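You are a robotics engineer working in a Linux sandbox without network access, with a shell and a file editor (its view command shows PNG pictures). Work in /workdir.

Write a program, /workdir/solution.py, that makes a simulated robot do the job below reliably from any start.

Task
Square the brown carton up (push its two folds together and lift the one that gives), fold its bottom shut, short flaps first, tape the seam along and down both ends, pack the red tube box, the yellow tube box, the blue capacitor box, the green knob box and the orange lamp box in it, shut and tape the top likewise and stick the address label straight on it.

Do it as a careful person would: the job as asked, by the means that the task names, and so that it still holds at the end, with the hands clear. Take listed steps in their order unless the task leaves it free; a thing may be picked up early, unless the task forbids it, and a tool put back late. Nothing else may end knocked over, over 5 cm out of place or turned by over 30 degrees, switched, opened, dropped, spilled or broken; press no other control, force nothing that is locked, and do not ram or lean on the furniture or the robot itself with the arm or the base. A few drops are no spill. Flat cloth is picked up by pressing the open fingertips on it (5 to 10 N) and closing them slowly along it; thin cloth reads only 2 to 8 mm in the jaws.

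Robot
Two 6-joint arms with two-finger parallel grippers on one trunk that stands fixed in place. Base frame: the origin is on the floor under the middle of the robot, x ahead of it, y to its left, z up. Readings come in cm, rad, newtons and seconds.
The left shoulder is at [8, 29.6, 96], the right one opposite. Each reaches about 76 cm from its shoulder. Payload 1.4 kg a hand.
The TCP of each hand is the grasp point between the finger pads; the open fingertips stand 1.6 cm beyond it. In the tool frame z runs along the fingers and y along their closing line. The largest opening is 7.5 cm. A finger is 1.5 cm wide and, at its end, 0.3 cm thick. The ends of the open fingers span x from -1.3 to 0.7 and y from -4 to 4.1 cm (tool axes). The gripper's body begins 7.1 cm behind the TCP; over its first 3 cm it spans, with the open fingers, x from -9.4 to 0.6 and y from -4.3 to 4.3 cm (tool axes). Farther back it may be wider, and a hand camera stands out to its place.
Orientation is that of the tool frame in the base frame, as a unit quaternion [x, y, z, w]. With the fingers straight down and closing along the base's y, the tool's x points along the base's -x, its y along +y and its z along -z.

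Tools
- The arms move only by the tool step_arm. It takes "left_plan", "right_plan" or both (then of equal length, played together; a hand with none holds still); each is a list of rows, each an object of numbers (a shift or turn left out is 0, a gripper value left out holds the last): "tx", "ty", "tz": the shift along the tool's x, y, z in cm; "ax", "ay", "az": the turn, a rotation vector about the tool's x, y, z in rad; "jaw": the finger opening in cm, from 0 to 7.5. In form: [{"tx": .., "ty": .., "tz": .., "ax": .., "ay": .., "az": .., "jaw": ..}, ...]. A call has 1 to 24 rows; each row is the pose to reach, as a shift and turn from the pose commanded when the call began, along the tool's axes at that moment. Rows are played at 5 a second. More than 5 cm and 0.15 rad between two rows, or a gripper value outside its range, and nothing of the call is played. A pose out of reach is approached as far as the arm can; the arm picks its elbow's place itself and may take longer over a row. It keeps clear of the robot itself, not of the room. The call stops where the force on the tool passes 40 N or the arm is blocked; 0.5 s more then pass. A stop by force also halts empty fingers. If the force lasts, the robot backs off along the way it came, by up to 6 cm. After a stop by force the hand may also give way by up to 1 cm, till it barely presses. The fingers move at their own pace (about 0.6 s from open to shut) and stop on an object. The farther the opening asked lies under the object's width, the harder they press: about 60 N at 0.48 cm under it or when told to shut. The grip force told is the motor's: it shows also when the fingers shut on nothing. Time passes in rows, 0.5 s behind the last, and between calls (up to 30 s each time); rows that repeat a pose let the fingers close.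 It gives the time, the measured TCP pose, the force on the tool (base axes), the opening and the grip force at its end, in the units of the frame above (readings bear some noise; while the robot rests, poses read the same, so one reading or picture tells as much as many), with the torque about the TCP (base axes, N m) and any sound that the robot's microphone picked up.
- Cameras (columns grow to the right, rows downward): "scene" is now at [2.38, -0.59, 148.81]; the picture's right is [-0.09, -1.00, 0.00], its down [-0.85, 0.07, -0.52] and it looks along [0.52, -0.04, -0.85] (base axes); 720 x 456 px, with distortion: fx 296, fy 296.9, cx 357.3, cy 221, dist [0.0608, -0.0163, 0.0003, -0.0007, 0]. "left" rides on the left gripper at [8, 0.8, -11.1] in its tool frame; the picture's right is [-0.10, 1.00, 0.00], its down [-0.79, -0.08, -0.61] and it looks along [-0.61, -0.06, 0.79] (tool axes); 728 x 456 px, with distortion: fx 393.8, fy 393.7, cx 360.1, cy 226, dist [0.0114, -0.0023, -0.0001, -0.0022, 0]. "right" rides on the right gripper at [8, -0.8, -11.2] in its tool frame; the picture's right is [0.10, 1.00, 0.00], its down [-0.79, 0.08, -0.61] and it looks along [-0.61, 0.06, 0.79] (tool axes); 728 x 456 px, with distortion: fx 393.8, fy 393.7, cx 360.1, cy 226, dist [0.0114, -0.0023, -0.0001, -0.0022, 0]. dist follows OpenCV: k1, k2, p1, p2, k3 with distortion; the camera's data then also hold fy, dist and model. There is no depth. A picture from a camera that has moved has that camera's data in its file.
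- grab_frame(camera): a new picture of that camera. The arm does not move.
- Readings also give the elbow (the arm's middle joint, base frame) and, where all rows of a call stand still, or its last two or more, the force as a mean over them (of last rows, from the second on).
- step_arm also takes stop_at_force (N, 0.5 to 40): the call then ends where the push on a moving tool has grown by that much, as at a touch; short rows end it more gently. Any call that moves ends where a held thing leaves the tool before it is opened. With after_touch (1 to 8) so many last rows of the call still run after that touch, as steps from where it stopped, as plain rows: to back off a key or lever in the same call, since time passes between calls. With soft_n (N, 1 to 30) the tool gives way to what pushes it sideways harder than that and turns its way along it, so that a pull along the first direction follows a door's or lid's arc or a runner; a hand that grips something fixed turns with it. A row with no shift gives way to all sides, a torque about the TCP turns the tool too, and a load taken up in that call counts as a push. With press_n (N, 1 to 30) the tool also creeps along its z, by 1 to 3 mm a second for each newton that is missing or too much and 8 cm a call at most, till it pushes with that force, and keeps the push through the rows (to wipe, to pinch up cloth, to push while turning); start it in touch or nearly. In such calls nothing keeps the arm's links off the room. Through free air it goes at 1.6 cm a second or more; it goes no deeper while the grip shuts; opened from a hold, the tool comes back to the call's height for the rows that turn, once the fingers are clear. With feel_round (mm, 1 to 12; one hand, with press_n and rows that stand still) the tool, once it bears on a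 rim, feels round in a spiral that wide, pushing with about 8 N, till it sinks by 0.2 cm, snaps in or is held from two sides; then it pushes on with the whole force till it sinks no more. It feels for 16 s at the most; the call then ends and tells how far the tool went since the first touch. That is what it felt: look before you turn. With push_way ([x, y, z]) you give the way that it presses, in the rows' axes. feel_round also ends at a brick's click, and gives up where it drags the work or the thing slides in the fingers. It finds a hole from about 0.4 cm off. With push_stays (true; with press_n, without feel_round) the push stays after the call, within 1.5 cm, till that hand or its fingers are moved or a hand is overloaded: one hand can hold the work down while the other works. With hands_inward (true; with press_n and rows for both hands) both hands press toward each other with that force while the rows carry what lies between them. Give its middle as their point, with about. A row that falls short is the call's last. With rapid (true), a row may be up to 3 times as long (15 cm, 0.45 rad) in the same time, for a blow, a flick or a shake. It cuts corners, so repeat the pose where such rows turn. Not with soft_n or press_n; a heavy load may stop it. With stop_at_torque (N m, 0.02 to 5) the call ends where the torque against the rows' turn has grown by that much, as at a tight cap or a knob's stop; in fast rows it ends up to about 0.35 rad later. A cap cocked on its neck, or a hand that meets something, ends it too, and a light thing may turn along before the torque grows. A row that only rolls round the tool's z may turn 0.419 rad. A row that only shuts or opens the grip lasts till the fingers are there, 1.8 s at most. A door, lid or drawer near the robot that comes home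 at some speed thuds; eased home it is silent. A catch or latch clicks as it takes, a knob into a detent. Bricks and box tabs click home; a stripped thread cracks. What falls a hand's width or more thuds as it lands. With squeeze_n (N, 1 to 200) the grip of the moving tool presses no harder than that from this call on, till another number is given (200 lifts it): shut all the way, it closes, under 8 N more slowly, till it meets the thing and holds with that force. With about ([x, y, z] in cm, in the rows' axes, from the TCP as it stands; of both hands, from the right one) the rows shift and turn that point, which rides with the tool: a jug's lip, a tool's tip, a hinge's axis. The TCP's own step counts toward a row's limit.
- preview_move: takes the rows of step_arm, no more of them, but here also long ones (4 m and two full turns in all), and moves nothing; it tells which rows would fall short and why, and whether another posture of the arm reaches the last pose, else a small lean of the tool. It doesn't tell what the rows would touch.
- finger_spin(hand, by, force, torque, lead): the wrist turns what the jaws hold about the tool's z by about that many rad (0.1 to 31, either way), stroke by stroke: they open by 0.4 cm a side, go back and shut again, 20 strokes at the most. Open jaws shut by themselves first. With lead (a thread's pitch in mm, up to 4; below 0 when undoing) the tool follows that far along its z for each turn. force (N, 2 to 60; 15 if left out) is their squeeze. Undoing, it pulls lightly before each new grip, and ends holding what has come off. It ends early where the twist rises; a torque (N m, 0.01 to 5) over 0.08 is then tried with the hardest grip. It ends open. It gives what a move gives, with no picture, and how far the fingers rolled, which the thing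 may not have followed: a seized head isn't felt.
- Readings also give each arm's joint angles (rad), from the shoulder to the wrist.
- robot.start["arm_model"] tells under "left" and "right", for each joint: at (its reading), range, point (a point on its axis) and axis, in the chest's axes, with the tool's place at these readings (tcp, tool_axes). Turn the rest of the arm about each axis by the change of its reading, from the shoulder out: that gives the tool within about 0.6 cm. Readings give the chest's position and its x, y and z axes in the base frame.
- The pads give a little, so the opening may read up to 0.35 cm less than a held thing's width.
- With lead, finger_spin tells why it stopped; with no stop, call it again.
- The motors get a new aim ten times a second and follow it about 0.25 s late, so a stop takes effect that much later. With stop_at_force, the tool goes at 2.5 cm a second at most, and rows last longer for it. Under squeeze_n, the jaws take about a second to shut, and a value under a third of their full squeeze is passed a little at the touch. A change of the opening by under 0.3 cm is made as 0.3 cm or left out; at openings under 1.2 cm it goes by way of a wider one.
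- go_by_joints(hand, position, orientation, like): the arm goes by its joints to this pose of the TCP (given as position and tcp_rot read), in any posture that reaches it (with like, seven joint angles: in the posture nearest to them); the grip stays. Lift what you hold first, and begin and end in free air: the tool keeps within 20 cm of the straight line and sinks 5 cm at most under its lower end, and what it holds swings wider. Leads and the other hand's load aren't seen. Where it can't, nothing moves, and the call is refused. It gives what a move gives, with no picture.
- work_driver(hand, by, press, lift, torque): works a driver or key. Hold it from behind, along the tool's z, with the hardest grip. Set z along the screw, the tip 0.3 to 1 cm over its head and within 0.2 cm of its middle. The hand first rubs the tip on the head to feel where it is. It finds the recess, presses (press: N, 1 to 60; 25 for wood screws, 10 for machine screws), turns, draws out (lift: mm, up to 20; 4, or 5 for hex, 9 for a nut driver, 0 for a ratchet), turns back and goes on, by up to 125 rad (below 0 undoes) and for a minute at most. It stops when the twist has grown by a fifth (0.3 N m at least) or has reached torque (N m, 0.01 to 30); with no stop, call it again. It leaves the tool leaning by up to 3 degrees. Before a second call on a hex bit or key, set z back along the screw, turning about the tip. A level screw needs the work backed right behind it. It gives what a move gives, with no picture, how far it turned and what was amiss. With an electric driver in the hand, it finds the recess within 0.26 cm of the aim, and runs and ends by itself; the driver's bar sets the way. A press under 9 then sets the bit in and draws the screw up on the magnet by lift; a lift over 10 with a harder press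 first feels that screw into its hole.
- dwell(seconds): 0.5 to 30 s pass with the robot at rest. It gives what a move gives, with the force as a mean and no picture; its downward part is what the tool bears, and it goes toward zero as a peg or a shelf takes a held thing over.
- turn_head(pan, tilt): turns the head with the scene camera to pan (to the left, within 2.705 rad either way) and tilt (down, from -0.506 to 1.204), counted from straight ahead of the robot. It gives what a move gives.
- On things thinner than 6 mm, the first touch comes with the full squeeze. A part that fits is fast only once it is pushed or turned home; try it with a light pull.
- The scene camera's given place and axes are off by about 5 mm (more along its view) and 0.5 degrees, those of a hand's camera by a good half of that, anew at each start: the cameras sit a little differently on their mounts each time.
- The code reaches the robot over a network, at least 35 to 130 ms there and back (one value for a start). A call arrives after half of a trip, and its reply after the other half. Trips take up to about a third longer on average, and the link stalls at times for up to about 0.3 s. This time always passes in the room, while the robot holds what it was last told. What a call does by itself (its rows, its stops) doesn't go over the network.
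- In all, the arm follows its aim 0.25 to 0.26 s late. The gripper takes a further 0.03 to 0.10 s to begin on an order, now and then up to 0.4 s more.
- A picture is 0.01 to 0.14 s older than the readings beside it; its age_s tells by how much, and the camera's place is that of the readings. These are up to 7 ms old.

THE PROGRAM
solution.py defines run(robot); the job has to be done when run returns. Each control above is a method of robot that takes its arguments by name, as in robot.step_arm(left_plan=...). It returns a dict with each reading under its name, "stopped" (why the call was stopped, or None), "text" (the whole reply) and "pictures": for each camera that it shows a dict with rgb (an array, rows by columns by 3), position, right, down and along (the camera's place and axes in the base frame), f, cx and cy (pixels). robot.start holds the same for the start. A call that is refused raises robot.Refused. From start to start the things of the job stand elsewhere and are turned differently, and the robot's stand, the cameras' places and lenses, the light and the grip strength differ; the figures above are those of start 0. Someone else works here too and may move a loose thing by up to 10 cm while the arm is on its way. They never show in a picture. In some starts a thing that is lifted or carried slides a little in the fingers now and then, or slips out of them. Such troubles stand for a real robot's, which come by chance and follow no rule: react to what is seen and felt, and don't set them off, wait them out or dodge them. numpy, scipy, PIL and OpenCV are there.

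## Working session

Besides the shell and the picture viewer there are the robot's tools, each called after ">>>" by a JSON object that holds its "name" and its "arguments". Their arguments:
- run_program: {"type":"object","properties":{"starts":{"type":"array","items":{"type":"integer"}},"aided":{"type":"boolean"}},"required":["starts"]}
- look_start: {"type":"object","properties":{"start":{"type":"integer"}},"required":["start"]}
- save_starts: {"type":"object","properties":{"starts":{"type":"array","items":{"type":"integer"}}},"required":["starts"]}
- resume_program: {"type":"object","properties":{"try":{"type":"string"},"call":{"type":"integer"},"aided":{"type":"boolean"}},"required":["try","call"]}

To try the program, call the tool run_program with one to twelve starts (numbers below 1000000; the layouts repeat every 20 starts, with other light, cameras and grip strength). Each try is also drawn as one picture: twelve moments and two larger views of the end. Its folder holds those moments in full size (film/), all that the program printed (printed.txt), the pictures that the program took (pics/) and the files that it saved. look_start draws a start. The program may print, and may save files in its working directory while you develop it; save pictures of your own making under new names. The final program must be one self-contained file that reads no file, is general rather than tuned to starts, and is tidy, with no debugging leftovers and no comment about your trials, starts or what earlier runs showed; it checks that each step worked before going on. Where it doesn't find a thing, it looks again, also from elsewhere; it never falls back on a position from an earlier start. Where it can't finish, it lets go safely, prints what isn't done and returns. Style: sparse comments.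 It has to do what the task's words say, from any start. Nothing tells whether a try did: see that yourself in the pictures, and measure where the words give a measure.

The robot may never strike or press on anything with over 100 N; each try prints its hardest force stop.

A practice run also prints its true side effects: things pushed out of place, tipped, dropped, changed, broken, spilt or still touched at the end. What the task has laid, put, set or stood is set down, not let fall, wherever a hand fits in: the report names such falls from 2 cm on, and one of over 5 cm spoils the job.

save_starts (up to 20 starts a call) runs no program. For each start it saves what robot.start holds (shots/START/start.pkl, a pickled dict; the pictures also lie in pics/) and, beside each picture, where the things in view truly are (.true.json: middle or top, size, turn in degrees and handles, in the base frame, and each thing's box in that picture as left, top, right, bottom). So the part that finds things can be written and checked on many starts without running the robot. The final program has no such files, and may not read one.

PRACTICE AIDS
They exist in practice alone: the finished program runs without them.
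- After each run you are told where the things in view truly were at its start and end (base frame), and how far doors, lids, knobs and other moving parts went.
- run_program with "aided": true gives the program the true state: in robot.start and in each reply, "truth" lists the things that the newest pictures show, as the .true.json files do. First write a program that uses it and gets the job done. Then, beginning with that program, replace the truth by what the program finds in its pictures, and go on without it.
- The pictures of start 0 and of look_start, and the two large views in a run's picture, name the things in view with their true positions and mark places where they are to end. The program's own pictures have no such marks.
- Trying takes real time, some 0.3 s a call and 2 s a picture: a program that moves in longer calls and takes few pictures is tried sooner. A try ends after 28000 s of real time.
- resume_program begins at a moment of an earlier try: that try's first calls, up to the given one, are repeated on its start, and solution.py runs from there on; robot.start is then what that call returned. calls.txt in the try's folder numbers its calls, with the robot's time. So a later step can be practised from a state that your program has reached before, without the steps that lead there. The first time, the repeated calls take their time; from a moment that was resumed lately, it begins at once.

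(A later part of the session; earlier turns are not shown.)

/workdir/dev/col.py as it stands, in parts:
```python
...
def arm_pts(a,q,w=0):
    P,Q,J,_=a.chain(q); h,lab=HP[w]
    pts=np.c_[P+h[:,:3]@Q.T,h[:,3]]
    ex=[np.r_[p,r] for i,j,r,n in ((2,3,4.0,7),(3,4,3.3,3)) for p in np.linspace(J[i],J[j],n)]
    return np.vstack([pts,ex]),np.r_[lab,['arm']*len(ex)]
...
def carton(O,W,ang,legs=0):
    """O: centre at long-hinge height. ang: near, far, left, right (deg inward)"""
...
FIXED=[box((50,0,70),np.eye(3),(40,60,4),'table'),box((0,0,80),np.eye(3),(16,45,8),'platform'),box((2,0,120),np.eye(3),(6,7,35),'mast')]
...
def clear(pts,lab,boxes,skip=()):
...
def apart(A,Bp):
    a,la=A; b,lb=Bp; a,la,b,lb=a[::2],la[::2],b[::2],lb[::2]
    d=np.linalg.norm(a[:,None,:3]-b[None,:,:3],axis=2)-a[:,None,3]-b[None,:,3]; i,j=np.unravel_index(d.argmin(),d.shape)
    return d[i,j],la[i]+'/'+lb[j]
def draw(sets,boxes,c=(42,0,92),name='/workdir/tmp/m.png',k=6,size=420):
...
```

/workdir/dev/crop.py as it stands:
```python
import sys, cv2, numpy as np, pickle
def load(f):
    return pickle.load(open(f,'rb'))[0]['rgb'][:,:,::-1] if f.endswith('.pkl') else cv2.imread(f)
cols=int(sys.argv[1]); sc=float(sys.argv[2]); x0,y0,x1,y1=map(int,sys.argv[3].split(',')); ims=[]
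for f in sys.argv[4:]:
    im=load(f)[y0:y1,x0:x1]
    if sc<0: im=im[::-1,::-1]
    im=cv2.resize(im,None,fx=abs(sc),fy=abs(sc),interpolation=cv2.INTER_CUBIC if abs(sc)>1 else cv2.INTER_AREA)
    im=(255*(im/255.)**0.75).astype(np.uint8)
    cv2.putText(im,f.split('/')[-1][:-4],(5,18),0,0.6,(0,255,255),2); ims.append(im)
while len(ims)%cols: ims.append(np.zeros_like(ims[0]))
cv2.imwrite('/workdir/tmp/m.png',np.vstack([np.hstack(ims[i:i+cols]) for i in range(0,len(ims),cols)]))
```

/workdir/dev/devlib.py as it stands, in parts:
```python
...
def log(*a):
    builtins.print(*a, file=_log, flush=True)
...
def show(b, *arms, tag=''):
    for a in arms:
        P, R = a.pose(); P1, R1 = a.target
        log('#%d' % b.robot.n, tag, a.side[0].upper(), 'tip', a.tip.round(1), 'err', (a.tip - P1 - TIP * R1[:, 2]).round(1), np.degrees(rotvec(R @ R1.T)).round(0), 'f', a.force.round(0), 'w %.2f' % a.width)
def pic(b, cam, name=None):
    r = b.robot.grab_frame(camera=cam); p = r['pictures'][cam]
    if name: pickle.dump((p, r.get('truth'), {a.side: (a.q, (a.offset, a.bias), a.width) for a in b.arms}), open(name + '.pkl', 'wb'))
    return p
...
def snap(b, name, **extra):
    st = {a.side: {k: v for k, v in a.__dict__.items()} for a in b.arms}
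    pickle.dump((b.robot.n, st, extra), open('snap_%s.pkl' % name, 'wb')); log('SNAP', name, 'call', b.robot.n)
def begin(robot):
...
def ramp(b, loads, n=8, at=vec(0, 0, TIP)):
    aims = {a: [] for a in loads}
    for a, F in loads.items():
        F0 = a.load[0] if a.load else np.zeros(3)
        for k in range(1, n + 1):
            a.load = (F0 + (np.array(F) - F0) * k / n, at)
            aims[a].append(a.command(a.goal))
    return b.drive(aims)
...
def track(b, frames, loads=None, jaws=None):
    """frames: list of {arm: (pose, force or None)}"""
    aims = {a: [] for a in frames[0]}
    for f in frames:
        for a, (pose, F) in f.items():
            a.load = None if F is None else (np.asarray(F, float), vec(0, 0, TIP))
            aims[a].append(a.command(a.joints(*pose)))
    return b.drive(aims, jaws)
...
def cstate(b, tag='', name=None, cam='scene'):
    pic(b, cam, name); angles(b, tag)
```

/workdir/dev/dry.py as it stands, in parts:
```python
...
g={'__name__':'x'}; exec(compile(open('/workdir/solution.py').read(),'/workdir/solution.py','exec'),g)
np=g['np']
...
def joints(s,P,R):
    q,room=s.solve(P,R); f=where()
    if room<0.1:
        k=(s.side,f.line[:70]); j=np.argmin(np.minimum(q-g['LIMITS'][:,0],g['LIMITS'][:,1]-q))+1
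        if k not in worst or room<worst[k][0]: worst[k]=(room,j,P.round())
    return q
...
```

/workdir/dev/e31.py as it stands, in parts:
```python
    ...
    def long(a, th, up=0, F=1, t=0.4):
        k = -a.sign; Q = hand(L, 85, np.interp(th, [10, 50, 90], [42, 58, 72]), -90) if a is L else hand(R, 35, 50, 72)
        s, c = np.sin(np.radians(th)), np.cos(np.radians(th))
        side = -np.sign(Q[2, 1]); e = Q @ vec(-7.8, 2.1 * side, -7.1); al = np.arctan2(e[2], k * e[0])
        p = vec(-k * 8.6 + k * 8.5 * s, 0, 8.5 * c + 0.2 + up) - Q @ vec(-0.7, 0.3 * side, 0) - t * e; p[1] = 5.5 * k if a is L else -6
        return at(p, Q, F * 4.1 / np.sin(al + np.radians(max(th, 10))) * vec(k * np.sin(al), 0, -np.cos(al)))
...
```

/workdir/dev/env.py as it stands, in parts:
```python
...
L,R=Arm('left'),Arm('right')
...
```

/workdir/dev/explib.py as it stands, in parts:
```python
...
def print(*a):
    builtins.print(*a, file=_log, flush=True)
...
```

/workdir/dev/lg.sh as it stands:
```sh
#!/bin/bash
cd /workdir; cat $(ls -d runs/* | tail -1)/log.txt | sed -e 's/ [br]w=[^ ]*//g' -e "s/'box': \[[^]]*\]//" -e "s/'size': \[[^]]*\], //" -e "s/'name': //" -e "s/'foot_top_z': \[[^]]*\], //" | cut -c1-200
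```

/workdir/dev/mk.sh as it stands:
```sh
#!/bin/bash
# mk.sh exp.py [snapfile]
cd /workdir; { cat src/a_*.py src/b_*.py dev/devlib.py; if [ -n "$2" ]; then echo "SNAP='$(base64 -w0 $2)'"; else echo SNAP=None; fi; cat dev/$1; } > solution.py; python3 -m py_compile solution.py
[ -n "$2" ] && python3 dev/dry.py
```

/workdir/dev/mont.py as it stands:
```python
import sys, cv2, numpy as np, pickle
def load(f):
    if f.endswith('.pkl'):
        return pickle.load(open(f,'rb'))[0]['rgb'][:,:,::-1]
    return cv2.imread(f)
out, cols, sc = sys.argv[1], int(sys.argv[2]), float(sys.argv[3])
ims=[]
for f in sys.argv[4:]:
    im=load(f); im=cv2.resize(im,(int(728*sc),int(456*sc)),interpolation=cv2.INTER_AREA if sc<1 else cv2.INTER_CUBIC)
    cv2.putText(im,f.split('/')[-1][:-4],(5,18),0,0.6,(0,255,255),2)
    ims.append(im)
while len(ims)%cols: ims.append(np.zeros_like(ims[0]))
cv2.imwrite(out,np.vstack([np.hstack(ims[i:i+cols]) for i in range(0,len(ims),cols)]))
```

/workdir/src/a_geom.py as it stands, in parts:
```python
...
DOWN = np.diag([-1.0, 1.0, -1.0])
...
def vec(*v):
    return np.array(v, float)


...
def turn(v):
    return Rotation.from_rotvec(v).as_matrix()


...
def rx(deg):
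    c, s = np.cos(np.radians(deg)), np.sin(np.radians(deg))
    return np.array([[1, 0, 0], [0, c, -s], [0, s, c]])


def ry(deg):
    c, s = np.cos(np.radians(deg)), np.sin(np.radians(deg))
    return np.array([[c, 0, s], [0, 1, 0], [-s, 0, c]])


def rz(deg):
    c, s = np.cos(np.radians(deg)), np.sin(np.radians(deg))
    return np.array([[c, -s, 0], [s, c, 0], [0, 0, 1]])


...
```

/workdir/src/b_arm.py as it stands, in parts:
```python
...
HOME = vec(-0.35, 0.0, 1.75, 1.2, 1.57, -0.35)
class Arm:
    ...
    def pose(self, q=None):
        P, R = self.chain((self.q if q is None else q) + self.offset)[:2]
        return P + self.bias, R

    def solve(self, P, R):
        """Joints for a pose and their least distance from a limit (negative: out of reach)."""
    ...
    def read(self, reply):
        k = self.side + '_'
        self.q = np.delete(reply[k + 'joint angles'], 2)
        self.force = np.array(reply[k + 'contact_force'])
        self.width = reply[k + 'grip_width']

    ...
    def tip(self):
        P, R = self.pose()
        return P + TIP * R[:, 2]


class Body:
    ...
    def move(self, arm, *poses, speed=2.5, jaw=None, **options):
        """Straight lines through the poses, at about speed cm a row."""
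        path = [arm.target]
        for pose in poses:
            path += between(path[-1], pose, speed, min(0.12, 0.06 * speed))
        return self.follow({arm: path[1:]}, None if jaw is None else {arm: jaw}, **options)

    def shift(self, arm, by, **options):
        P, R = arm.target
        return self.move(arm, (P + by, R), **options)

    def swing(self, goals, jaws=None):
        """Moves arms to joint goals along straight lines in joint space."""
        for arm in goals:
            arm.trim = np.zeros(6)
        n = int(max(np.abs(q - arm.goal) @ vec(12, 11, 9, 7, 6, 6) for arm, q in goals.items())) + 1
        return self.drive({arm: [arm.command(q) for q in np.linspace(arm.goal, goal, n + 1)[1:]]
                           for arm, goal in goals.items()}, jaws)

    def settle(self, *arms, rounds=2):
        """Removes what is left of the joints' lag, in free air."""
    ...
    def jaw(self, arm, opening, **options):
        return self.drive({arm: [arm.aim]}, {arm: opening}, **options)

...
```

```bash
cd /workdir; dev/lg.sh | sed 's/array//g'; d=$(ls -d runs/* | tail -1); python3 dev/crop.py 3 1.1 170,60,560,330 $(ls $d/pics/*scene.png | tail -10 | head -9)
```

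```text
#102  L tip [30.4 -0.5 99.1] err [ 0.2  0.4 -0.7] [ 2. -1.  0.] f [ 2. -6.  6.] w 0.00
   near 16 CARTON ([33.6, -5.5, 87.6], -71.0, 90) bbf=0.5 btf=4.9 fbf=9.4 ftf=-0.2 lbf=102.2 ltf=0.0 lw=87.7 rbf=103.9 rtf=-0.0
      centre [41.6 -2.7 92.6]
      edge left rel tip [ 2.7 -5.7  1.9] tool pts [([-2.8, -1. ,  0. ]), ([-3.1,  1.1, -2. ]), ([-3.3,  3.3, -4. ])]
#104  L tip [32.8  0.  98.9] err [ 0.  0. -0.] [ 1. -1. -0.] f [-3. -1.  9.] w 0.00
   near 36 CARTON ([33.6, -5.5, 87.6], -71.0, 90) bbf=0.5 btf=5.1 fbf=26.6 ftf=-0.4 lbf=102.5 ltf=0.0 lw=87.7 rbf=104.0 rtf=-0.0
      centre [41.6 -2.7 92.6]
      edge left rel tip [ 2.7 -5.5  1.4] tool pts [([-2.8, -0.5,  0. ]), ([-3. ,  1.1, -2. ]), ([-3.2,  2.6, -4. ])]
#106  L tip [35.3  0.7 97.3] err [0.6 0.  0.1] [ 0. -1.  0.] f [-0. -1.  9.] w 0.00
   near 56 CARTON ([33.6, -5.5, 87.6], -71.0, 90) bbf=0.5 fbf=48.4 ftf=-0.4 lbf=102.6 ltf=0.0 lw=87.8 rbf=104.1 rtf=-0.0
      centre [41.6 -2.7 92.6]
      edge left rel tip [ 2.7 -5.3  1. ] tool pts [([-2.8, -0.2,  0. ]), ([-3.,  1., -2.]), ([-3.2,  2.1, -4. ])]
   holder out CARTON ([33.5, -5.6, 87.6], -71.0, 90) bbf=0.4 fbf=49.4 ftf=0.2 lbf=88.8 ltf=0.0 lw=87.8 rbf=85.4 rtf=-0.0
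      centre [41.5 -2.8 92.6]
      edge left rel tip [ 2.7 -5.3  1. ] tool pts [([-2.8, -0.2,  0. ]), ([-3.,  1., -2.]), ([-3.3,  2.1, -4. ])]
SNAP half call 112
#113  L tip [35.   0.5 97.2] err [ 0.3 -0.1 -0. ] [-1. -1. -0.] f [-0. -2.  6.] w 0.00
#113  R tip [52.9 -5.2 99.4] err [-0.   0.1  0.3] [ 0. -0. -0.] f [10.  4.  7.] w 0.00
   far 16 CARTON ([33.1, -5.7, 87.6], -72.0, 90) bbf=12.0 fbf=50.1 ftf=2.2 lbf=88.6 ltf=0.0 lw=88.3 rbf=85.9 rtf=-0.0
      centre [41.2 -3.1 92.6]
      edge left rel tip [ 2.7 -5.3  0.9] tool pts [([-2.8, -0.2,  0. ]), ([-3.,  1., -2.]), ([-3.3,  2.1, -4. ])]
      edge right rel tip [-3.7  5.6  1.5] tool pts [([-5.2,  1. ,  0. ]), ([-1.2,  1.4, -2. ]), ([ 2.8,  1.9, -4. ])]
#115  L tip [34.9  0.6 97. ] err [ 0.2 -0.1 -0.2] [-0. -0. -0.] f [-0. -1.  6.] w 0.00
#115  R tip [51.4 -6.2 99.6] err [ 0.9 -0.1  1.8] [ 1. -3. -1.] f [9. 3. 7.] w 0.00
   far 36 CARTON ([32.1, -5.5, 87.6], -76.0, 90) bbf=14.3 fbf=51.6 ftf=3.4 lbf=88.5 ltf=0.0 lw=88.5 rbf=86.3 rtf=-0.0
      centre [40.3 -3.4 92.6]
      edge left rel tip [ 2.3 -5.2  0.9] tool pts [([-2.6, -0.1,  0. ]), ([-3.,  1., -2.]), ([-3.4,  2.1, -4. ])]
      edge right rel tip [-3.6  5.3  1.3] tool pts [([-4.5,  0.8,  0. ]), ([-0.9,  1.4, -2. ]), ([ 2.7,  2. , -4. ])]
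#117  L tip [34.9  0.6 97.1] err [ 0.3 -0.1 -0.1] [-0. -0. -0.] f [ 1. -2.  5.] w 0.00
#117  R tip [49.9 -6.5 99.2] err [1.7 0.4 4. ] [ 3. -7. -1.] f [ 6.  0. 10.] w 0.00
   far 60 CARTON ([32.0, -5.4, 87.6], -76.0, 90) bbf=24.0 fbf=51.8 ftf=3.5 lbf=88.3 ltf=0.0 lw=88.7 rbf=86.6 rtf=-0.0
      centre [40.2 -3.3 92.6]
      edge left rel tip [ 2.3 -5.1  0.9] tool pts [([-2.5, -0.1,  0. ]), ([-2.9,  1.1, -2. ]), ([-3.3,  2.2, -4. ])]
      edge right rel tip [-3.5  5.4  1.2] tool pts [([-4.4,  0.6,  0. ]), ([-0.9,  1.1, -2. ]), ([ 2.7,  1.7, -4. ])]
SNAP two call 118
#119  L tip [36.6  0.9 95.3] err [ 0.8 -0.1  0.3] [ 0. -2.  1.] f [ 1. -2.  8.] w 0.00
#119  R tip [50.2 -6.3 99.3] err [2.8 0.8 6.1] [  4. -11.  -1.] f [-1. -3. 15.] w 0.00
   both 75 CARTON ([32.4, -5.3, 87.6], -76.0, 90) bbf=24.9 fbf=67.6 ftf=0.8 lbf=88.9 ltf=0.0 lw=88.7 rbf=88.0
      centre [40.6 -3.2 92.6]
      edge left rel tip [ 2.2 -5.   0.6] tool pts [([-2.5,  0.1,  0. ]), ([-2.9,  1. , -2. ]), ([-3.3,  1.8, -4. ])]
      edge right rel tip [-3.5  5.3  1.1] tool pts [([-4.4,  0.5,  0. ]), ([-1.,  1., -2.]), ([ 2.5,  1.5, -4. ])]
#121  L tip [36.9  1.2 93.2] err [0.8 0.1 0.2] [ 0. -1.  1.] f [ 2. -1.  8.] w 0.00
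#121  R tip [50.9 -6.2 99. ] err [3.8 1.  8. ] [  6. -15.  -1.] f [-2. -3. 18.] w 0.00
   both 90 CARTON ([32.8, -5.2, 87.6], -76.0, 90) bbf=23.6 fbf=84.2 lbf=89.5 ltf=0.0 lw=88.6 rbf=89.3
      centre [41.  -3.1 92.6]
      edge left rel tip [ 2.8 -5.3  0.3] tool pts [([-3.2,  0.3,  0. ]), ([-3.7,  1. , -2. ]), ([-4.1,  1.6, -4. ])]
      edge right rel tip [-3.6  5.3  1.5] tool pts [([-5. , -0.1,  0. ]), ([-1.6,  0.4, -2. ]), ([ 1.9,  0.9, -4. ])]
#123  L tip [36.6  1.4 92.3] err [ 0.5  0.3 -0.7] [0. 2. 2.] f [ 3. -2. 11.] w 0.00
   pressed CARTON ([32.8, -5.2, 87.6], -76.0, 90) bbf=23.6 fbf=90.3 lbf=90.0 ltf=0.0 lw=88.6 rbf=90.0
      centre [41.  -3.1 92.6]
      edge left rel tip [ 3.1 -5.5  0.3] tool pts [([-3.5,  0.1,  0. ]), ([-4. ,  0.8, -2. ]), ([-4.5,  1.5, -4. ])]
#125  L tip [35.3  1.  92.4] err [-0.7 -0.1 -0.7] [-1.  3. -1.] f [ 2. -4. 12.] w 0.00
   right off CARTON ([30.6, -5.5, 87.6], -81.0, 90) bbf=18.3 fbf=90.3 lbf=90.0 ltf=0.0 lw=87.7 rbf=90.0
      centre [39.  -4.2 92.6]
      edge left rel tip [ 2.7 -5.7  0.3] tool pts [([-3.1,  0.1,  0. ]), ([-3.7,  0.7, -2. ]), ([-4.2,  1.4, -4. ])]
SNAP held call 130
```

View /workdir/tmp/m.png

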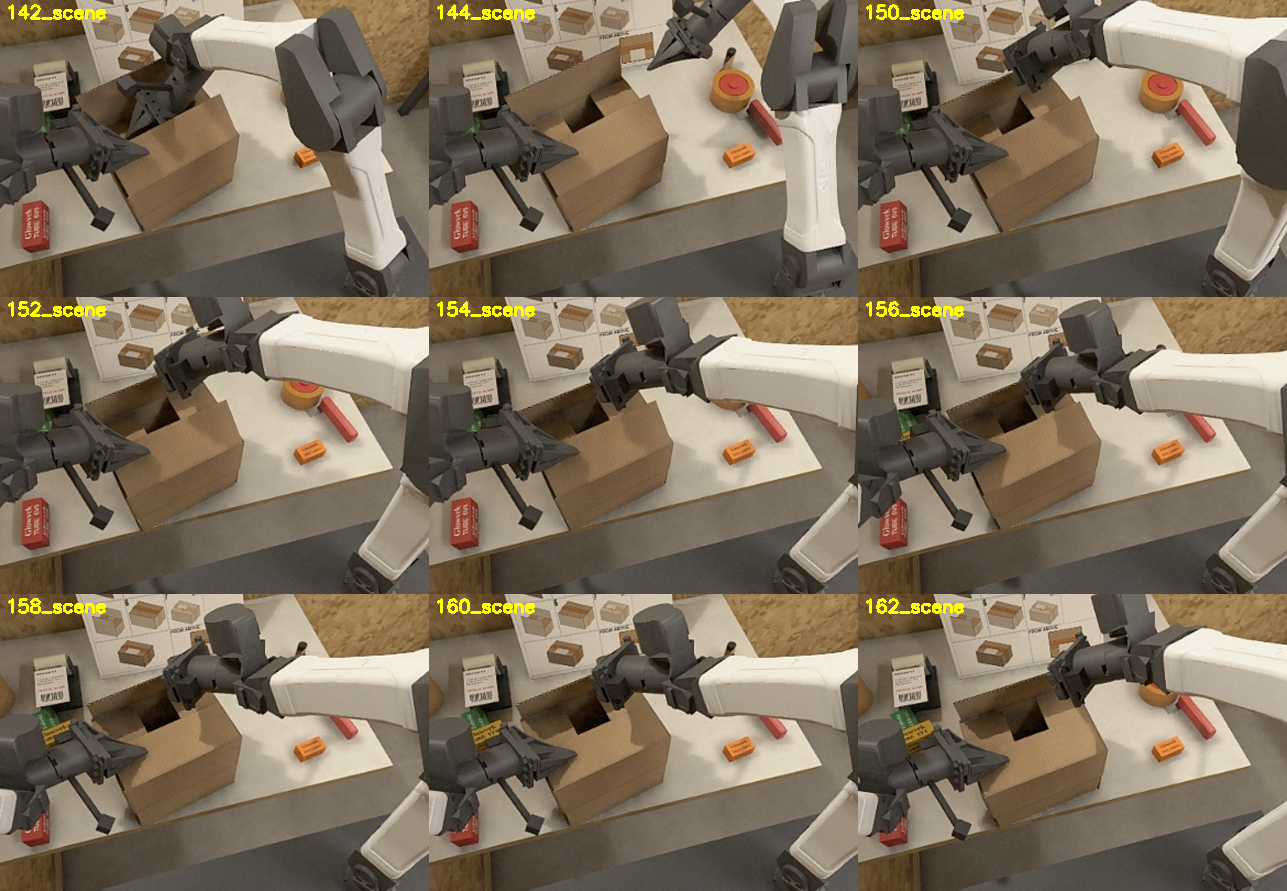

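```bash
cd /workdir
cat > tmp/s3.py <<'EOF'
exec(open('/workdir/dev/col.py').read())
import itertools
def hand(a, az, be, ro): return rz(a.sign * az) @ ry(-be) @ rz(a.sign * ro) @ DOWN
QH=ry(-5)@rx(42)@rz(-90)@DOWN
def lp(k,th,Q,y,up=0,t=0.4):
    s,c=np.sin(np.radians(th)),np.cos(np.radians(th))
    es=[Q@vec(-7.8,2.1*sd,-7.1) for sd in(-1,1)]+[Q@vec(0.2,2.1*sd,-7.1) for sd in(-1,1)]
    e=min(es,key=lambda e:np.arctan2(e[2],k*e[0])); al=np.degrees(np.arctan2(e[2],k*e[0]))
    d=3.2; 
    if th<90-al: p=vec(-k*8.6+k*8.5*s,0,8.5*c+0.4+up)-d*vec(k*np.cos(np.radians(al)),0,np.sin(np.radians(al)))
    else: p=vec(-k*8.6,0,0)+(8.5-d)*vec(k*s,0,c)+0.4*vec(-k*c,0,s)
    p[1]=y; return p,al,e
for psi,cy in ((16,-3),(12,-5),(20,-1)):
  poses=[(vec(cx,cy,z),rz(psi)) for cx in (40,45) for z in (92.65,84.3)]
  res=[];k=-1;a=L
  for az,be,ro in itertools.product(range(50,111,10),range(40,86,5),range(30,101,5)):
    Q=hand(L,az,be,ro); _,al,e=lp(k,0,Q,5.5)
    if not 17<al<28 or abs(e[0])<6: continue
    m=min(np.degrees(a.solve(*tip(O+W@lp(k,th,Q,5.5,up)[0],W@Q))[1]) for O,W in poses for th,up in ((0,3),(0,0),(45,0),(90,0)))
    if m<8: continue
    cl=ap=(99,'')
    for O,W in poses[:2]:
        for th in (5,30,55,90):
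            A=arm_pts(a,a.solve(*tip(O+W@lp(k,th,Q,5.5)[0],W@Q))[0])
            cl=min(cl,clear(*A,carton(O,W,(0,th,100,100))+FIXED,[('tip','*'),('finger','far'),('finger','left'),('finger','wall')]))
            if th<60: ap=min(ap,apart(A,arm_pts(R,R.solve(*tip(O+W@[-3.3,6.5,-1 if th<50 else 3],W@QH))[0])))
    res.append((min(m,10*cl[0],8*ap[0]),m,cl,ap,az,be,ro,al))
  res.sort(key=lambda r:-r[0]); print(psi,cy)
  for r in res[:6]: print('  ik %.0f clear %.1f %s apart %.1f %s az %d be %d roll %d alpha %.0f'%(r[1],*r[2],*r[3],*r[4:]))
EOF
time python3 tmp/s3.py
```

```text
16 -3
  ik 22 clear 2.2 rail/near apart 5.2 finger/tip az 90 be 70 roll 65 alpha 25
  ik 17 clear 2.4 rail/far apart 5.1 finger/tip az 90 be 70 roll 70 alpha 21
  ik 12 clear 2.2 rail/near apart 5.0 finger/tip az 90 be 65 roll 70 alpha 24
  ik 9 clear 2.0 rail/near apart 4.5 rail/cam az 90 be 60 roll 70 alpha 27
  ik 11 clear 0.6 rail/near apart 2.8 rail/cam az 80 be 60 roll 80 alpha 18
  ik 8 clear 0.4 rail/near apart 2.2 rail/cam az 80 be 55 roll 80 alpha 21
12 -5
  ik 20 clear 2.2 rail/near apart 5.2 finger/tip az 90 be 70 roll 65 alpha 25
  ik 15 clear 2.4 rail/far apart 5.1 finger/tip az 90 be 70 roll 70 alpha 21
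  ik 10 clear 2.2 rail/near apart 5.0 finger/tip az 90 be 65 roll 70 alpha 24
  ik 9 clear 0.6 rail/near apart 2.8 rail/cam az 80 be 60 roll 80 alpha 18
  ik 10 clear 0.3 rail/near apart 1.9 rail/cam az 80 be 50 roll 75 alpha 27
  ik 17 clear 0.3 rail/near apart 3.5 rail/cam az 80 be 65 roll 75 alpha 18
20 -1
  ik 24 clear 2.2 rail/near apart 5.2 finger/tip az 90 be 70 roll 65 alpha 25
  ik 19 clear 2.4 rail/far apart 5.1 finger/tip az 90 be 70 roll 70 alpha 21
  ik 14 clear 2.2 rail/near apart 5.0 finger/tip az 90 be 65 roll 70 alpha 24
  ik 11 clear 2.0 rail/near apart 4.5 rail/cam az 90 be 60 roll 70 alpha 27
  ik 9 clear 2.4 rail/near apart 5.0 finger/tip az 90 be 65 roll 75 alpha 20
  ik 12 clear 0.6 rail/near apart 2.8 rail/cam az 80 be 60 roll 80 alpha 18
real	0m3.644s
user	0m3.312s
sys	0m0.431s
```

```bash
cd /workdir; cat > dev/e32.py <<'EOF'
def hand(a, az, be, ro): return rz(a.sign * az) @ ry(-be) @ rz(a.sign * ro) @ DOWN
def run(robot):
    b = begin(robot); L, R = b.arms
    S = {'O': vec(41.3, -2.9, 92.65), 'psi': 19}
    def at(p, Q, F=None):
        W = rz(S['psi']); return tip(S['O'] + W @ p, W @ Q), None if F is None else W @ F
    def relook(tag, move=False):
        cstate(b, tag); c = b.robot.seen.get('brown carton')
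        if not c: return
        W = rz(c['yaw'] + 90); O = vec(*c['centre'][:2], 92.65) + W @ vec(8.5, 0, 0); log('      centre', O.round(1))
        if move: S['O'], S['psi'] = O, c['yaw'] + 90
    QH = ry(-5) @ rx(42) @ rz(-90) @ DOWN
    def long(k, th, up=0, F=1, y=5.8, d=3.2):
        Q = hand(L, 85, np.interp(th, [10, 50, 90], [42, 58, 72]), -90) if k > 0 else hand(L, 90, 70, np.interp(th, [20, 60], [62, 72]))
        s, c = np.sin(np.radians(th)), np.cos(np.radians(th))
        e = Q @ vec(-7.8, -2.1 * np.sign(Q[2, 1]), -7.1); al = np.arctan2(e[2], k * e[0]); sl = min(al, np.radians(90 - th))
        p = vec(k * (8.5 * s - 8.6 - d * np.cos(sl)), y, 8.5 * c + 0.2 + up - d * np.sin(sl))
        return at(p, Q, F * 4.4 / np.sin(sl + np.radians(max(th, 10))) * vec(k * np.sin(sl) * np.interp(th, [20, 50], [1, 0.3]), 0, -np.cos(sl)))
    def arc(k, t0, t1): track(b, [{L: long(k, t, F=min(1, 0.3 + t / 14))} for t in np.linspace(t0, t1, int(abs(t1 - t0) / 4) + 1)])
    b.swing({R: R.joints(*at(vec(-2.5, -6, 7), QH)[0]), L: L.joints(*long(-1, 0, 4, y=16)[0])}, {L: 0, R: 0})
    b.move(R, at(vec(-3, 6.5, 5), QH)[0], speed=2)
    track(b, [{R: at(vec(-3, 6.5, z), QH, vec(0, 0, -np.interp(z, [-0.8, 3], [3.5, 0])))} for z in np.linspace(5, -0.8, 8)])
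    b.move(L, long(-1, 0, 3)[0], long(-1, 0, 0.3)[0], speed=1.2)
    for t0, t1 in ((0, 24), (24, 52)): arc(-1, t0, t1); show(b, L); relook('far %d' % t1)
    R.load = None; b.move(R, at(vec(-3.5, 6.5, 2.5), QH)[0], at(vec(-3.5, -15, 4), ry(-8) @ QH)[0], speed=2); relook('holder out')
    for t0, t1 in ((52, 72), (72, 90)): arc(-1, t0, t1); show(b, L); relook('far %d' % t1)
    QR = hand(R, 70, 50, 0)
    b.move(R, at(vec(3, -6, 4), QR)[0])
    track(b, [{R: at(vec(3, -6, z), QR, vec(0, 0, -np.interp(z, [0.4, 2], [10, 0])))} for z in np.linspace(4, 0.4, 8)]); show(b, R)
    L.load = None; b.move(L, long(-1, 90, 3)[0], long(-1, 90, 5, y=16)[0], speed=2); relook('left off', True)
    b.swing({L: L.joints(*long(1, 0, 3, y=16)[0])}); b.move(L, long(1, 0, 3)[0], long(1, 0, 0.3)[0], speed=1.2)
    for t0, t1 in ((0, 36), (36, 90)): arc(1, t0, t1); show(b, L); relook('near %d' % t1)
    ramp(b, {L: [0, 0, -13]}, 4, vec(-3.5, 0, -1.5)); show(b, L); relook('pressed')
    R.load = None; b.shift(R, vec(0, -5, 6), speed=1.2); show(b, L); relook('right off')
    b.swing({R: HOME}); pic(b, 'left'); pic(b, 'scene')
    snap(b, 'held', truth=b.robot.truth)
EOF
dev/mk.sh e32.py runs/039_start10/snap_work.pkl
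```

```text
(no output)
```

>>> {"name": "resume_program", "arguments": {"try": "039_start10", "call": 96, "aided": true}}

```text
start 10: the program ran to its end; ended at 245 s after 34 calls; force stops 0; side effects: order carton front bottom is still touched; order carton back bottom is still touched; picture: runs/042_start10/film.png
truly, at the start (base frame, cm): brown carton middle [49.0, -0.7, 74.2], turned -90.0 degrees; red tube box middle [36.5, 17.1, 76.0], turned -71.0 degrees; brown carton inside top [44.5, -0.7, 82.8], turned -90.0 degrees; yellow tube box middle [49.8, 18.7, 76.0], turned -156.0 degrees; blue capacitor box middle [56.7, 34.2, 75.5], turned 75.0 degrees; green knob box middle [59.4, 24.4, 75.6], turned -100.0 degrees; orange lamp box middle [38.5, -36.7, 75.5], turned -170.0 degrees; address label middle [68.5, 20.8, 81.5], turned -90.0 degrees; brown carton back bottom flap middle [39.6, -17.7, 75.2], turned to 0.0 degrees (shut 90.0, open 0.0); brown carton front bottom flap middle [39.6, -0.7, 74.2], turned to 0.0 degrees (shut 90.0, open 0.0); brown carton left bottom flap middle [40.0, 2.8, 74.9], turned to 0.0 degrees (shut 90.0, open 0.0); brown carton back wall middle [49.0, -17.7, 75.2], turned to 178.0 degrees (shut 90.0, open 0.0); brown carton left wall middle [49.0, 2.8, 74.9], turned to 2.0 degrees (shut 90.0, open 0.0); brown carton back top flap middle [58.4, -17.7, 75.2], turned to 0.0 degrees (shut 90.0, open 0.0); brown carton left top flap middle [58.0, 2.8, 74.9], turned to 0.0 degrees (shut 90.0, open 0.0); brown carton front top flap middle [58.4, -0.7, 74.2], turned to 0.0 degrees (shut 90.0, open 0.0)
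truly, at the end (base frame, cm): brown carton middle [32.9, -6.0, 87.6], turned -70.0 degrees; red tube box middle [36.6, 27.8, 76.0], turned -92.0 degrees; brown carton inside top [41.1, -3.1, 92.1], turned -70.0 degrees; yellow tube box middle [56.9, 22.3, 76.0], turned -165.0 degrees; green knob box middle [62.1, 24.1, 75.6], turned -75.0 degrees; orange lamp box middle [38.5, -36.7, 75.5], turned -170.0 degrees; address label middle [68.5, 20.8, 81.5], turned -90.0 degrees; brown carton left bottom flap middle [38.4, 4.0, 92.3], turned to 90.0 degrees (shut 90.0, open 0.0); brown carton front bottom flap middle [36.9, -4.6, 92.7], turned to 90.3 degrees (shut 90.0, open 0.0); brown carton left wall middle [37.1, 8.1, 87.6], turned to 88.0 degrees (shut 90.0, open 0.0); brown carton back bottom flap middle [45.4, -2.2, 92.7], turned to 90.2 degrees (shut 90.0, open 0.0); brown carton back wall middle [49.4, -0.7, 87.7], turned to 92.0 degrees (shut 90.0, open 0.0); brown carton left top flap middle [37.1, 8.1, 78.6], turned to 0.0 degrees (shut 90.0, open 0.0); brown carton right bottom flap middle [43.9, -10.8, 92.3], turned to 90.0 degrees (shut 90.0, open 0.0); brown carton front top flap middle [33.2, -5.9, 78.3], turned to 4.2 degrees (shut 90.0, open 0.0); brown carton right wall middle [45.3, -14.9, 87.7], turned to 88.0 degrees (shut 90.0, open 0.0)
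truly, parts that move: brown carton back bottom flap turns from 90 (shut) to 0 (open) degrees: 0 at the start, -1.5 to 90.3 on the way, 90.2 at the end; brown carton front bottom flap turns from 90 (shut) to 0 (open) degrees: 0 at the start, -1.5 to 90.3 on the way, 90.3 at the end; brown carton left bottom flap turns from 90 (shut) to 0 (open) degrees: 0 at the start, 0 to 106.8 on the way, 90 at the end; brown carton back wall turns from 90 (shut) to 0 (open) degrees: 178 at the start, 92 to 178 on the way, 92 at the end; brown carton left wall turns from 90 (shut) to 0 (open) degrees: 2 at the start, 2 to 88 on the way, 88 at the end; brown carton back top flap turns from 90 (shut) to 0 (open) degrees: 0 at the start, -0.7 to 2.9 on the way, 2.3 at the end; brown carton left top flap turns from 90 (shut) to 0 (open) degrees: 0 at the start, 0 to 0 on the way, 0 at the end; brown carton front top flap turns from 90 (shut) to 0 (open) degrees: 0 at the start, -4.8 to 4.2 on the way, 4.2 at the end
```

```bash
cd /workdir; dev/lg.sh | sed 's/array//g'; d=$(ls -d runs/* | tail -1); python3 dev/crop.py 3 1.0 170,60,560,330 $(ls $d/pics/*scene.png | tail -11 | sed -n '2p;5p;6p;7p;9p;11p')
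```

```text
#101  L tip [47.4  5.6 99.4] err [0.4 0.4 0.2] [0. 0. 1.] f [9. 1. 6.] w 0.00
   far 24 CARTON ([32.7, -5.8, 87.6], -70.0, 90) bbf=16.1 fbf=-1.5 ftf=3.2 lbf=106.5 ltf=0.0 lw=87.6 rbf=108.2
      centre [40.7 -2.9 92.6]
#103  L tip [44.9  4.6 98.7] err [0.9 0.4 1.7] [-1. -3.  2.] f [5. 2. 8.] w 0.00
   far 52 CARTON ([32.7, -5.8, 87.6], -70.0, 90) bbf=35.9 btf=-0.7 fbf=-1.5 ftf=3.3 lbf=106.8 ltf=0.0 lw=87.6 rbf=108.3
      centre [40.7 -2.9 92.6]
   holder out CARTON ([32.7, -5.9, 87.6], -70.0, 90) bbf=36.4 fbf=-1.5 lbf=83.1 ltf=0.0 lw=87.7 rbf=88.6 rtf=-0.0
      centre [40.7 -3.  92.6]
#107  L tip [43.   3.6 94.8] err [ 0.2 -0.1  0.3] [-1. -0. -0.] f [3. 2. 8.] w 0.00
   far 72 CARTON ([33.4, -5.8, 87.6], -70.0, 90) bbf=68.0 btf=2.9 fbf=-1.4 lbf=87.6 ltf=0.0 lw=87.7 rbf=89.2
      centre [41.4 -2.9 92.6]
#109  L tip [43.3  3.5 93.9] err [ 0.7 -0.1  1.1] [-1. -2.  0.] f [1. 2. 9.] w 0.00
   far 90 CARTON ([33.4, -5.8, 87.6], -70.0, 90) bbf=74.6 btf=2.9 fbf=-1.4 lbf=88.3 ltf=0.0 lw=87.7 rbf=89.4
      centre [41.4 -2.9 92.6]
#113  R tip [46.  -7.4 93. ] err [-0.1  0.2 -0. ] [ 1. -0.  1.] f [ 1. -0. 12.] w 0.00
   left off CARTON ([33.3, -5.8, 87.6], -70.0, 90) bbf=90.3 fbf=-1.4 lbf=90.0 lw=87.8 rbf=90.0 rtf=-0.0
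      centre [41.3 -2.9 92.6]
#119  L tip [33.2  0.2 99.5] err [ 0.1 -0.1  0.9] [-1. -1. -1.] f [-3.  1. 12.] w 0.00
   near 36 CARTON ([34.2, -5.6, 87.6], -70.0, 90) bbf=90.3 fbf=20.4 ftf=-4.8 lbf=90.0 ltf=0.0 lw=87.9 rbf=90.0 rtf=-0.0
      centre [42.2 -2.7 92.6]
#121  L tip [36.5  1.4 92.8] err [ 0.3 -0.  -0.1] [ 0. -0.  1.] f [ 1. -1.  7.] w 0.00
   near 90 CARTON ([33.0, -6.0, 87.6], -70.0, 90) bbf=90.3 fbf=88.7 lbf=90.0 ltf=0.0 lw=88.0 rbf=90.0 rtf=-0.0
      centre [41.  -3.1 92.6]
#123  L tip [36.5  1.5 92.3] err [ 0.2  0.1 -0.6] [-0.  2.  1.] f [ 2. -3. 13.] w 0.00
   pressed CARTON ([32.9, -6.0, 87.6], -70.0, 90) bbf=90.3 fbf=90.3 lbf=90.0 ltf=0.0 lw=88.0 rbf=90.0 rtf=-0.0
      centre [40.9 -3.1 92.6]
#125  L tip [36.4  1.5 92.2] err [ 0.2  0.1 -0.6] [-0.  2.  1.] f [ 1. -3. 12.] w 0.00
   right off CARTON ([32.9, -6.0, 87.6], -70.0, 90) bbf=90.2 fbf=90.3 ftf=4.2 lbf=90.0 ltf=0.0 lw=88.0 rbf=90.0
      centre [40.9 -3.1 92.6]
SNAP held call 130
```

View /workdir/tmp/m.png

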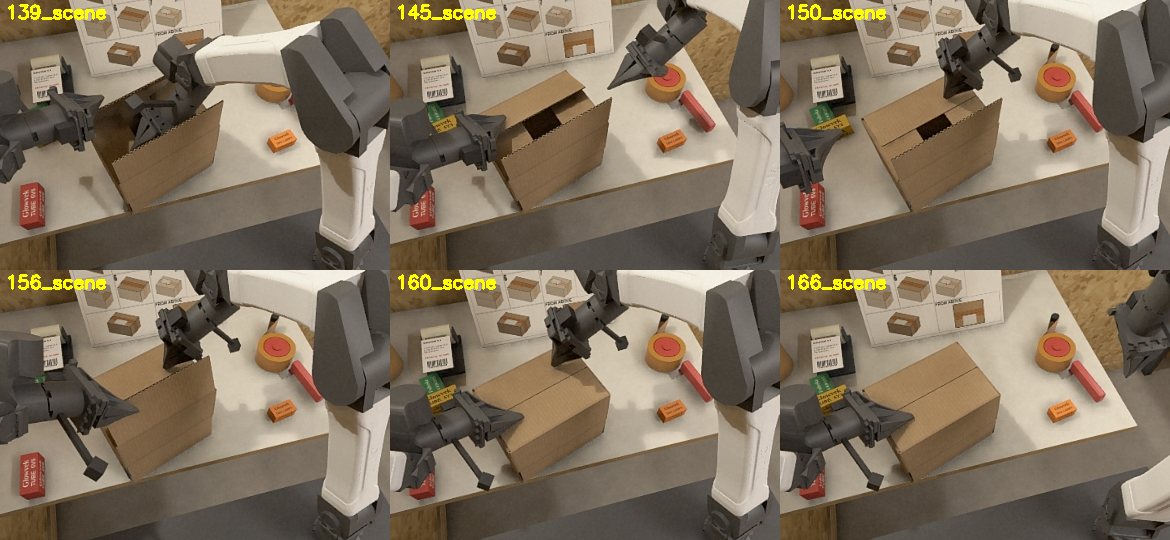

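```bash
cd /workdir
cat > dev/gunlib.py <<'EOF'
def hand(a, az, be, ro): return rz(a.sign * az) @ ry(-be) @ rz(a.sign * ro) @ DOWN
RO = vec(14.15, -5.05, 0)
gp, gr = vec(-4.2, -1.7, -0.5), ry(-20) @ rz(180) @ DOWN
def gframe(tilt, yaw):
    t = rz(yaw) @ X
    return turn(np.radians(tilt) * np.cross(Z, t)) @ np.column_stack([-Z, -t, np.cross(Z, t)])
def gpose(c, tilt, yaw):
    Rg = gframe(tilt, yaw)
    return c + Rg @ (gp - RO), Rg @ gr
EOF
cat > tmp/s4.py <<'EOF'
exec(open('/workdir/dev/col.py').read()); exec(open('/workdir/dev/gunlib.py').read())
O=vec(41,-3.1,92.65);W=rz(20)
for name,p in (('start low',(0,-13.6,-5)),('corner',(0,-13.6,1)),('mid',(0,0,1.4)),('end',(0,12,1.4)),('beyond',(0,19,1.4)),('down',(0,13.6,-5))):
    print(name,[ (t,int(np.degrees(R.solve(*gpose(O+W@p,t,110))[1]))) for t in range(-40,91,10)])
def gun_pts(c,tilt,yaw):
    Rg=gframe(tilt,yaw); P=[(4,1,0,5.25),(14.15,-5.05,0,1.2),(13.15,-2.65,0,.3)]+[(x,-1.7,0,1.1) for x in np.linspace(-15,-1,8)]
    P=np.array(P); return np.c_[c+(P[:,:3]-RO)@Rg.T,P[:,3]],np.array(['gun']*len(P))
O=vec(0,0,92.65)+vec(41,-3.1,0)
sets=[]
for p,t in (((0,-13.6,-5),0),((0,0,1.4),30)):
    c=O+W@p; sets+=[arm_pts(R,R.solve(*gpose(c,t,110))[0],2.2),gun_pts(c,t,110)]
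draw(sets,carton(O,W,(90,90,90,90),8.5),c=(42,-10,100))
EOF
python3 tmp/s4.py
```

```text
start low [(-40, 40), (-30, 48), (-20, 51), (-10, 51), (0, 51), (10, 51), (20, 51), (30, 50), (40, 47), (50, 39), (60, 33), (70, 28), (80, 24), (90, 9)]
corner [(-40, 40), (-30, 48), (-20, 57), (-10, 64), (0, 65), (10, 64), (20, 64), (30, 57), (40, 47), (50, 39), (60, 33), (70, 28), (80, 24), (90, 20)]
mid [(-40, 47), (-30, 52), (-20, 58), (-10, 63), (0, 68), (10, 58), (20, 48), (30, 39), (40, 32), (50, 25), (60, 20), (70, 16), (80, 13), (90, 12)]
end [(-40, 45), (-30, 54), (-20, 63), (-10, 61), (0, 52), (10, 44), (20, 36), (30, 29), (40, 22), (50, 8), (60, -12), (70, -13), (80, -8), (90, 2)]
beyond [(-40, 49), (-30, 59), (-20, 61), (-10, 53), (0, 45), (10, 37), (20, 17), (30, -16), (40, -27), (50, -37), (60, -44), (70, -47), (80, -44), (90, -39)]
down [(-40, 35), (-30, 43), (-20, 51), (-10, 59), (0, 50), (10, 42), (20, 35), (30, 28), (40, 23), (50, 17), (60, 1), (70, -14), (80, -15), (90, -17)]
```

View /workdir/tmp/m.png

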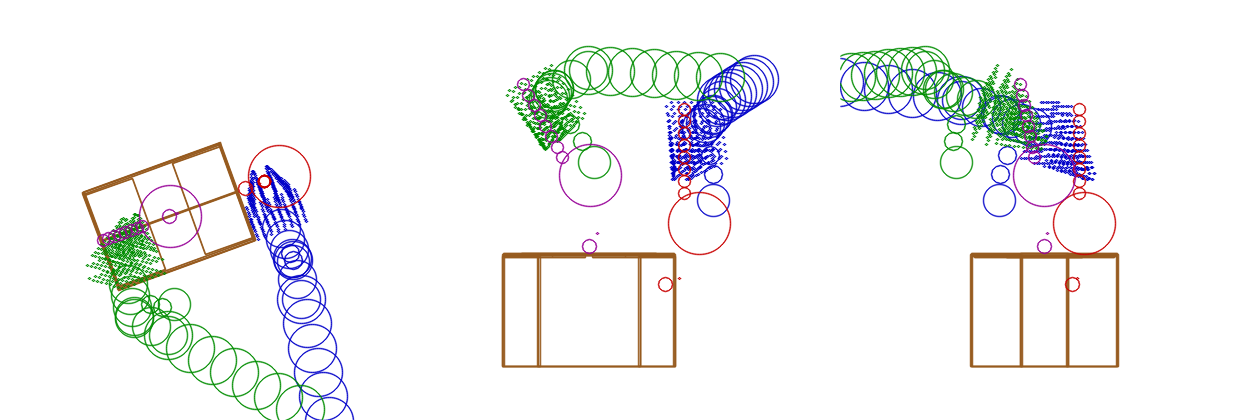

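```bash
cd /workdir; { cat dev/gunlib.py; cat <<'EOF'
def run(robot):
    b = begin(robot); L, R = b.arms
    O, W = vec(41, -3.1, 92.65), rz(20)
    G0, GR = vec(53.4, -43.3, 76.9), rz(10)
    g1, r1 = vec(-6.3, -1.7, 0), ry(-20) @ DOWN
    P, Q = G0 + GR @ g1, GR @ r1
    b.swing({R: R.joints(P - 8 * Q[:, 2], Q)}, {R: 5.5}); pic(b, 'right', 'g0')
    b.move(R, (P, Q), speed=1); b.jaw(R, 0)
    R.weight = (vec(0, 0, 4), r1.T @ (vec(3, 0, 0) - g1)); R.load = None
    G1, GR1 = vec(50, -43, 76.9), rz(65)
    b.move(R, (P + 6 * Z, Q), (G1 + GR1 @ g1 + 6 * Z, GR1 @ r1), (G1 + GR1 @ g1, GR1 @ r1), speed=1.5); R.weight = None
    b.shift(R, vec(0, 0, -0.2)); b.jaw(R, 5.5); b.shift(R, vec(0, 0, 9))
    P, Q = G1 + GR1 @ gp, GR1 @ gr
    b.swing({R: R.joints(P + 8 * Z, Q)}); pic(b, 'right', 'g1'); g = b.robot.seen.get('red tape gun', dict(centre=G1, yaw=65)); log(g)
    P, Q = g['centre'] + rz(g['yaw']) @ gp, rz(g['yaw']) @ gr
    b.move(R, (P + 4 * Z, Q), speed=1); b.settle(R); b.move(R, (P, Q), speed=1); b.jaw(R, 0); show(b, R)
    R.weight = (vec(0, 0, 4), gr.T @ (vec(3, 0, 0) - gp))
    b.shift(R, vec(0, 0, 7), speed=1.5); b.shift(R, vec(-8, 0, 16))
    b.swing({R: R.joints(*gpose(O + W @ vec(0, -19, -4), 0, 110))}); b.settle(R, rounds=3); show(b, R)
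    pic(b, 'right', 'g3'); log(b.robot.seen.get('red tape gun')); cstate(b, 'ready', 's3'); pic(b, 'left')
    P, Q = R.pose(); log('expected centre', P + Q @ gr.T @ -gp)
    snap(b, 'gun', truth=b.robot.truth)
EOF
} > dev/e33.py; dev/mk.sh e33.py runs/042_start10/snap_held.pkl
```

```text
IK ('right', 'b.shift(R, vec(0, 0, 7), speed=1.5); b.shift(R, vec(-8, 0, 16))') 2 q4 [ 42. -48.  99.]
```

>>> {"name": "resume_program", "arguments": {"try": "042_start10", "call": 130, "aided": true}}

```text
start 10: the program ran to its end; ended at 287 s after 25 calls; force stops 0; side effects: order carton front bottom is still touched; order gun is still touched; order carton back bottom is still touched; order gun does not stay where it was left; picture: runs/043_start10/film.png
truly, at the start (base frame, cm): brown carton middle [49.0, -0.7, 74.2], turned -90.0 degrees; red tube box middle [36.5, 17.1, 76.0], turned -71.0 degrees; brown carton inside top [44.5, -0.7, 82.8], turned -90.0 degrees; yellow tube box middle [49.8, 18.7, 76.0], turned -156.0 degrees; blue capacitor box middle [56.7, 34.2, 75.5], turned 75.0 degrees; green knob box middle [59.4, 24.4, 75.6], turned -100.0 degrees; orange lamp box middle [38.5, -36.7, 75.5], turned -170.0 degrees; address label middle [68.5, 20.8, 81.5], turned -90.0 degrees; brown carton back bottom flap middle [39.6, -17.7, 75.2], turned to 0.0 degrees (shut 90.0, open 0.0); brown carton front bottom flap middle [39.6, -0.7, 74.2], turned to 0.0 degrees (shut 90.0, open 0.0); brown carton left bottom flap middle [40.0, 2.8, 74.9], turned to 0.0 degrees (shut 90.0, open 0.0); brown carton back wall middle [49.0, -17.7, 75.2], turned to 178.0 degrees (shut 90.0, open 0.0); brown carton left wall middle [49.0, 2.8, 74.9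], turned to 2.0 degrees (shut 90.0, open 0.0); brown carton back top flap middle [58.4, -17.7, 75.2], turned to 0.0 degrees (shut 90.0, open 0.0); brown carton left top flap middle [58.0, 2.8, 74.9], turned to 0.0 degrees (shut 90.0, open 0.0); brown carton front top flap middle [58.4, -0.7, 74.2], turned to 0.0 degrees (shut 90.0, open 0.0)
truly, at the end (base frame, cm): brown carton middle [32.8, -6.0, 87.6], turned -70.0 degrees; red tube box middle [36.6, 27.8, 76.0], turned -92.0 degrees; brown carton inside top [41.0, -3.1, 92.1], turned -70.0 degrees; yellow tube box middle [56.9, 22.3, 76.0], turned -165.0 degrees; green knob box middle [62.1, 24.1, 75.6], turned -75.0 degrees; orange lamp box middle [38.5, -36.7, 75.5], turned -170.0 degrees; address label middle [68.5, 20.8, 81.5], turned -90.0 degrees; brown carton left bottom flap middle [38.3, 4.0, 92.3], turned to 90.0 degrees (shut 90.0, open 0.0); red tape gun middle [49.3, -25.9, 102.8], turned -45.0 degrees; brown carton front bottom flap middle [36.9, -4.6, 92.7], turned to 90.3 degrees (shut 90.0, open 0.0); brown carton left wall middle [37.0, 8.1, 87.6], turned to 88.0 degrees (shut 90.0, open 0.0); brown carton back bottom flap middle [45.3, -2.2, 92.7], turned to 90.3 degrees (shut 90.0, open 0.0); brown carton back wall middle [49.4, -0.7, 87.7], turned to 92.0 degrees (shut 90.0, open 0.0); brown carton left top flap middle [37.1, 8.1, 78.6], turned to 0.0 degrees (shut 90.0, open 0.0); brown carton right bottom flap middle [43.9, -10.7, 92.3], turned to 90.0 degrees (shut 90.0, open 0.0); brown carton front top flap middle [33.1, -5.9, 78.3], turned to 4.2 degrees (shut 90.0, open 0.0)
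truly, parts that move: brown carton back bottom flap turns from 90 (shut) to 0 (open) degrees: 0 at the start, -1.5 to 90.3 on the way, 90.3 at the end; brown carton front bottom flap turns from 90 (shut) to 0 (open) degrees: 0 at the start, -1.5 to 90.3 on the way, 90.3 at the end; brown carton left bottom flap turns from 90 (shut) to 0 (open) degrees: 0 at the start, 0 to 106.8 on the way, 90 at the end; brown carton back wall turns from 90 (shut) to 0 (open) degrees: 178 at the start, 92 to 178 on the way, 92 at the end; brown carton left wall turns from 90 (shut) to 0 (open) degrees: 2 at the start, 2 to 88 on the way, 88 at the end; brown carton back top flap turns from 90 (shut) to 0 (open) degrees: 0 at the start, 0 to 2.3 on the way, 2.3 at the end; brown carton left top flap turns from 90 (shut) to 0 (open) degrees: 0 at the start, 0 to 0 on the way, 0 at the end; brown carton front top flap turns from 90 (shut) to 0 (open) degrees: 0 at the start, 0 to 4.2 on the way, 4.2 at the end
```

```bash
cd /workdir; dev/lg.sh | sed 's/array//g'; d=$(ls -d runs/* | tail -1); python3 dev/mont.py tmp/m.png 2 0.95 $d/g0.pkl $d/g1.pkl $d/g3.pkl $d/s3.pkl
```

```text
{'red tape gun', 'centre': [50.2, -42.7, 76.9], 'yaw': 66.0, 'tilt': 0, 'handles': [[48.0, -52.0, 76.9]]}
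#145  R tip [ 50.4 -46.6  75. ] err [0.1 0.1 0.1] [ 0.  0. -1.] f [-5.  2.  4.] w 2.18
#152  R tip [ 50.7 -23.7 106.3] err [ 0.2 -0.3 -0.1] [-1. -0. -0.] f [ 7.  2. -2.] w 2.18
{'red tape gun', 'centre': [49.4, -25.9, 102.7], 'yaw': -51.0, 'tilt': 90, 'handles': [[48.7, -24.2, 112.1]]}
   ready CARTON ([32.8, -6.0, 87.6], -70.0, 90) bbf=90.3 fbf=90.3 ftf=4.2 lbf=90.0 ltf=0.0 lw=88.0 rbf=90.0
expected centre [ 49.4 -26.  102.7]
SNAP gun call 155
```

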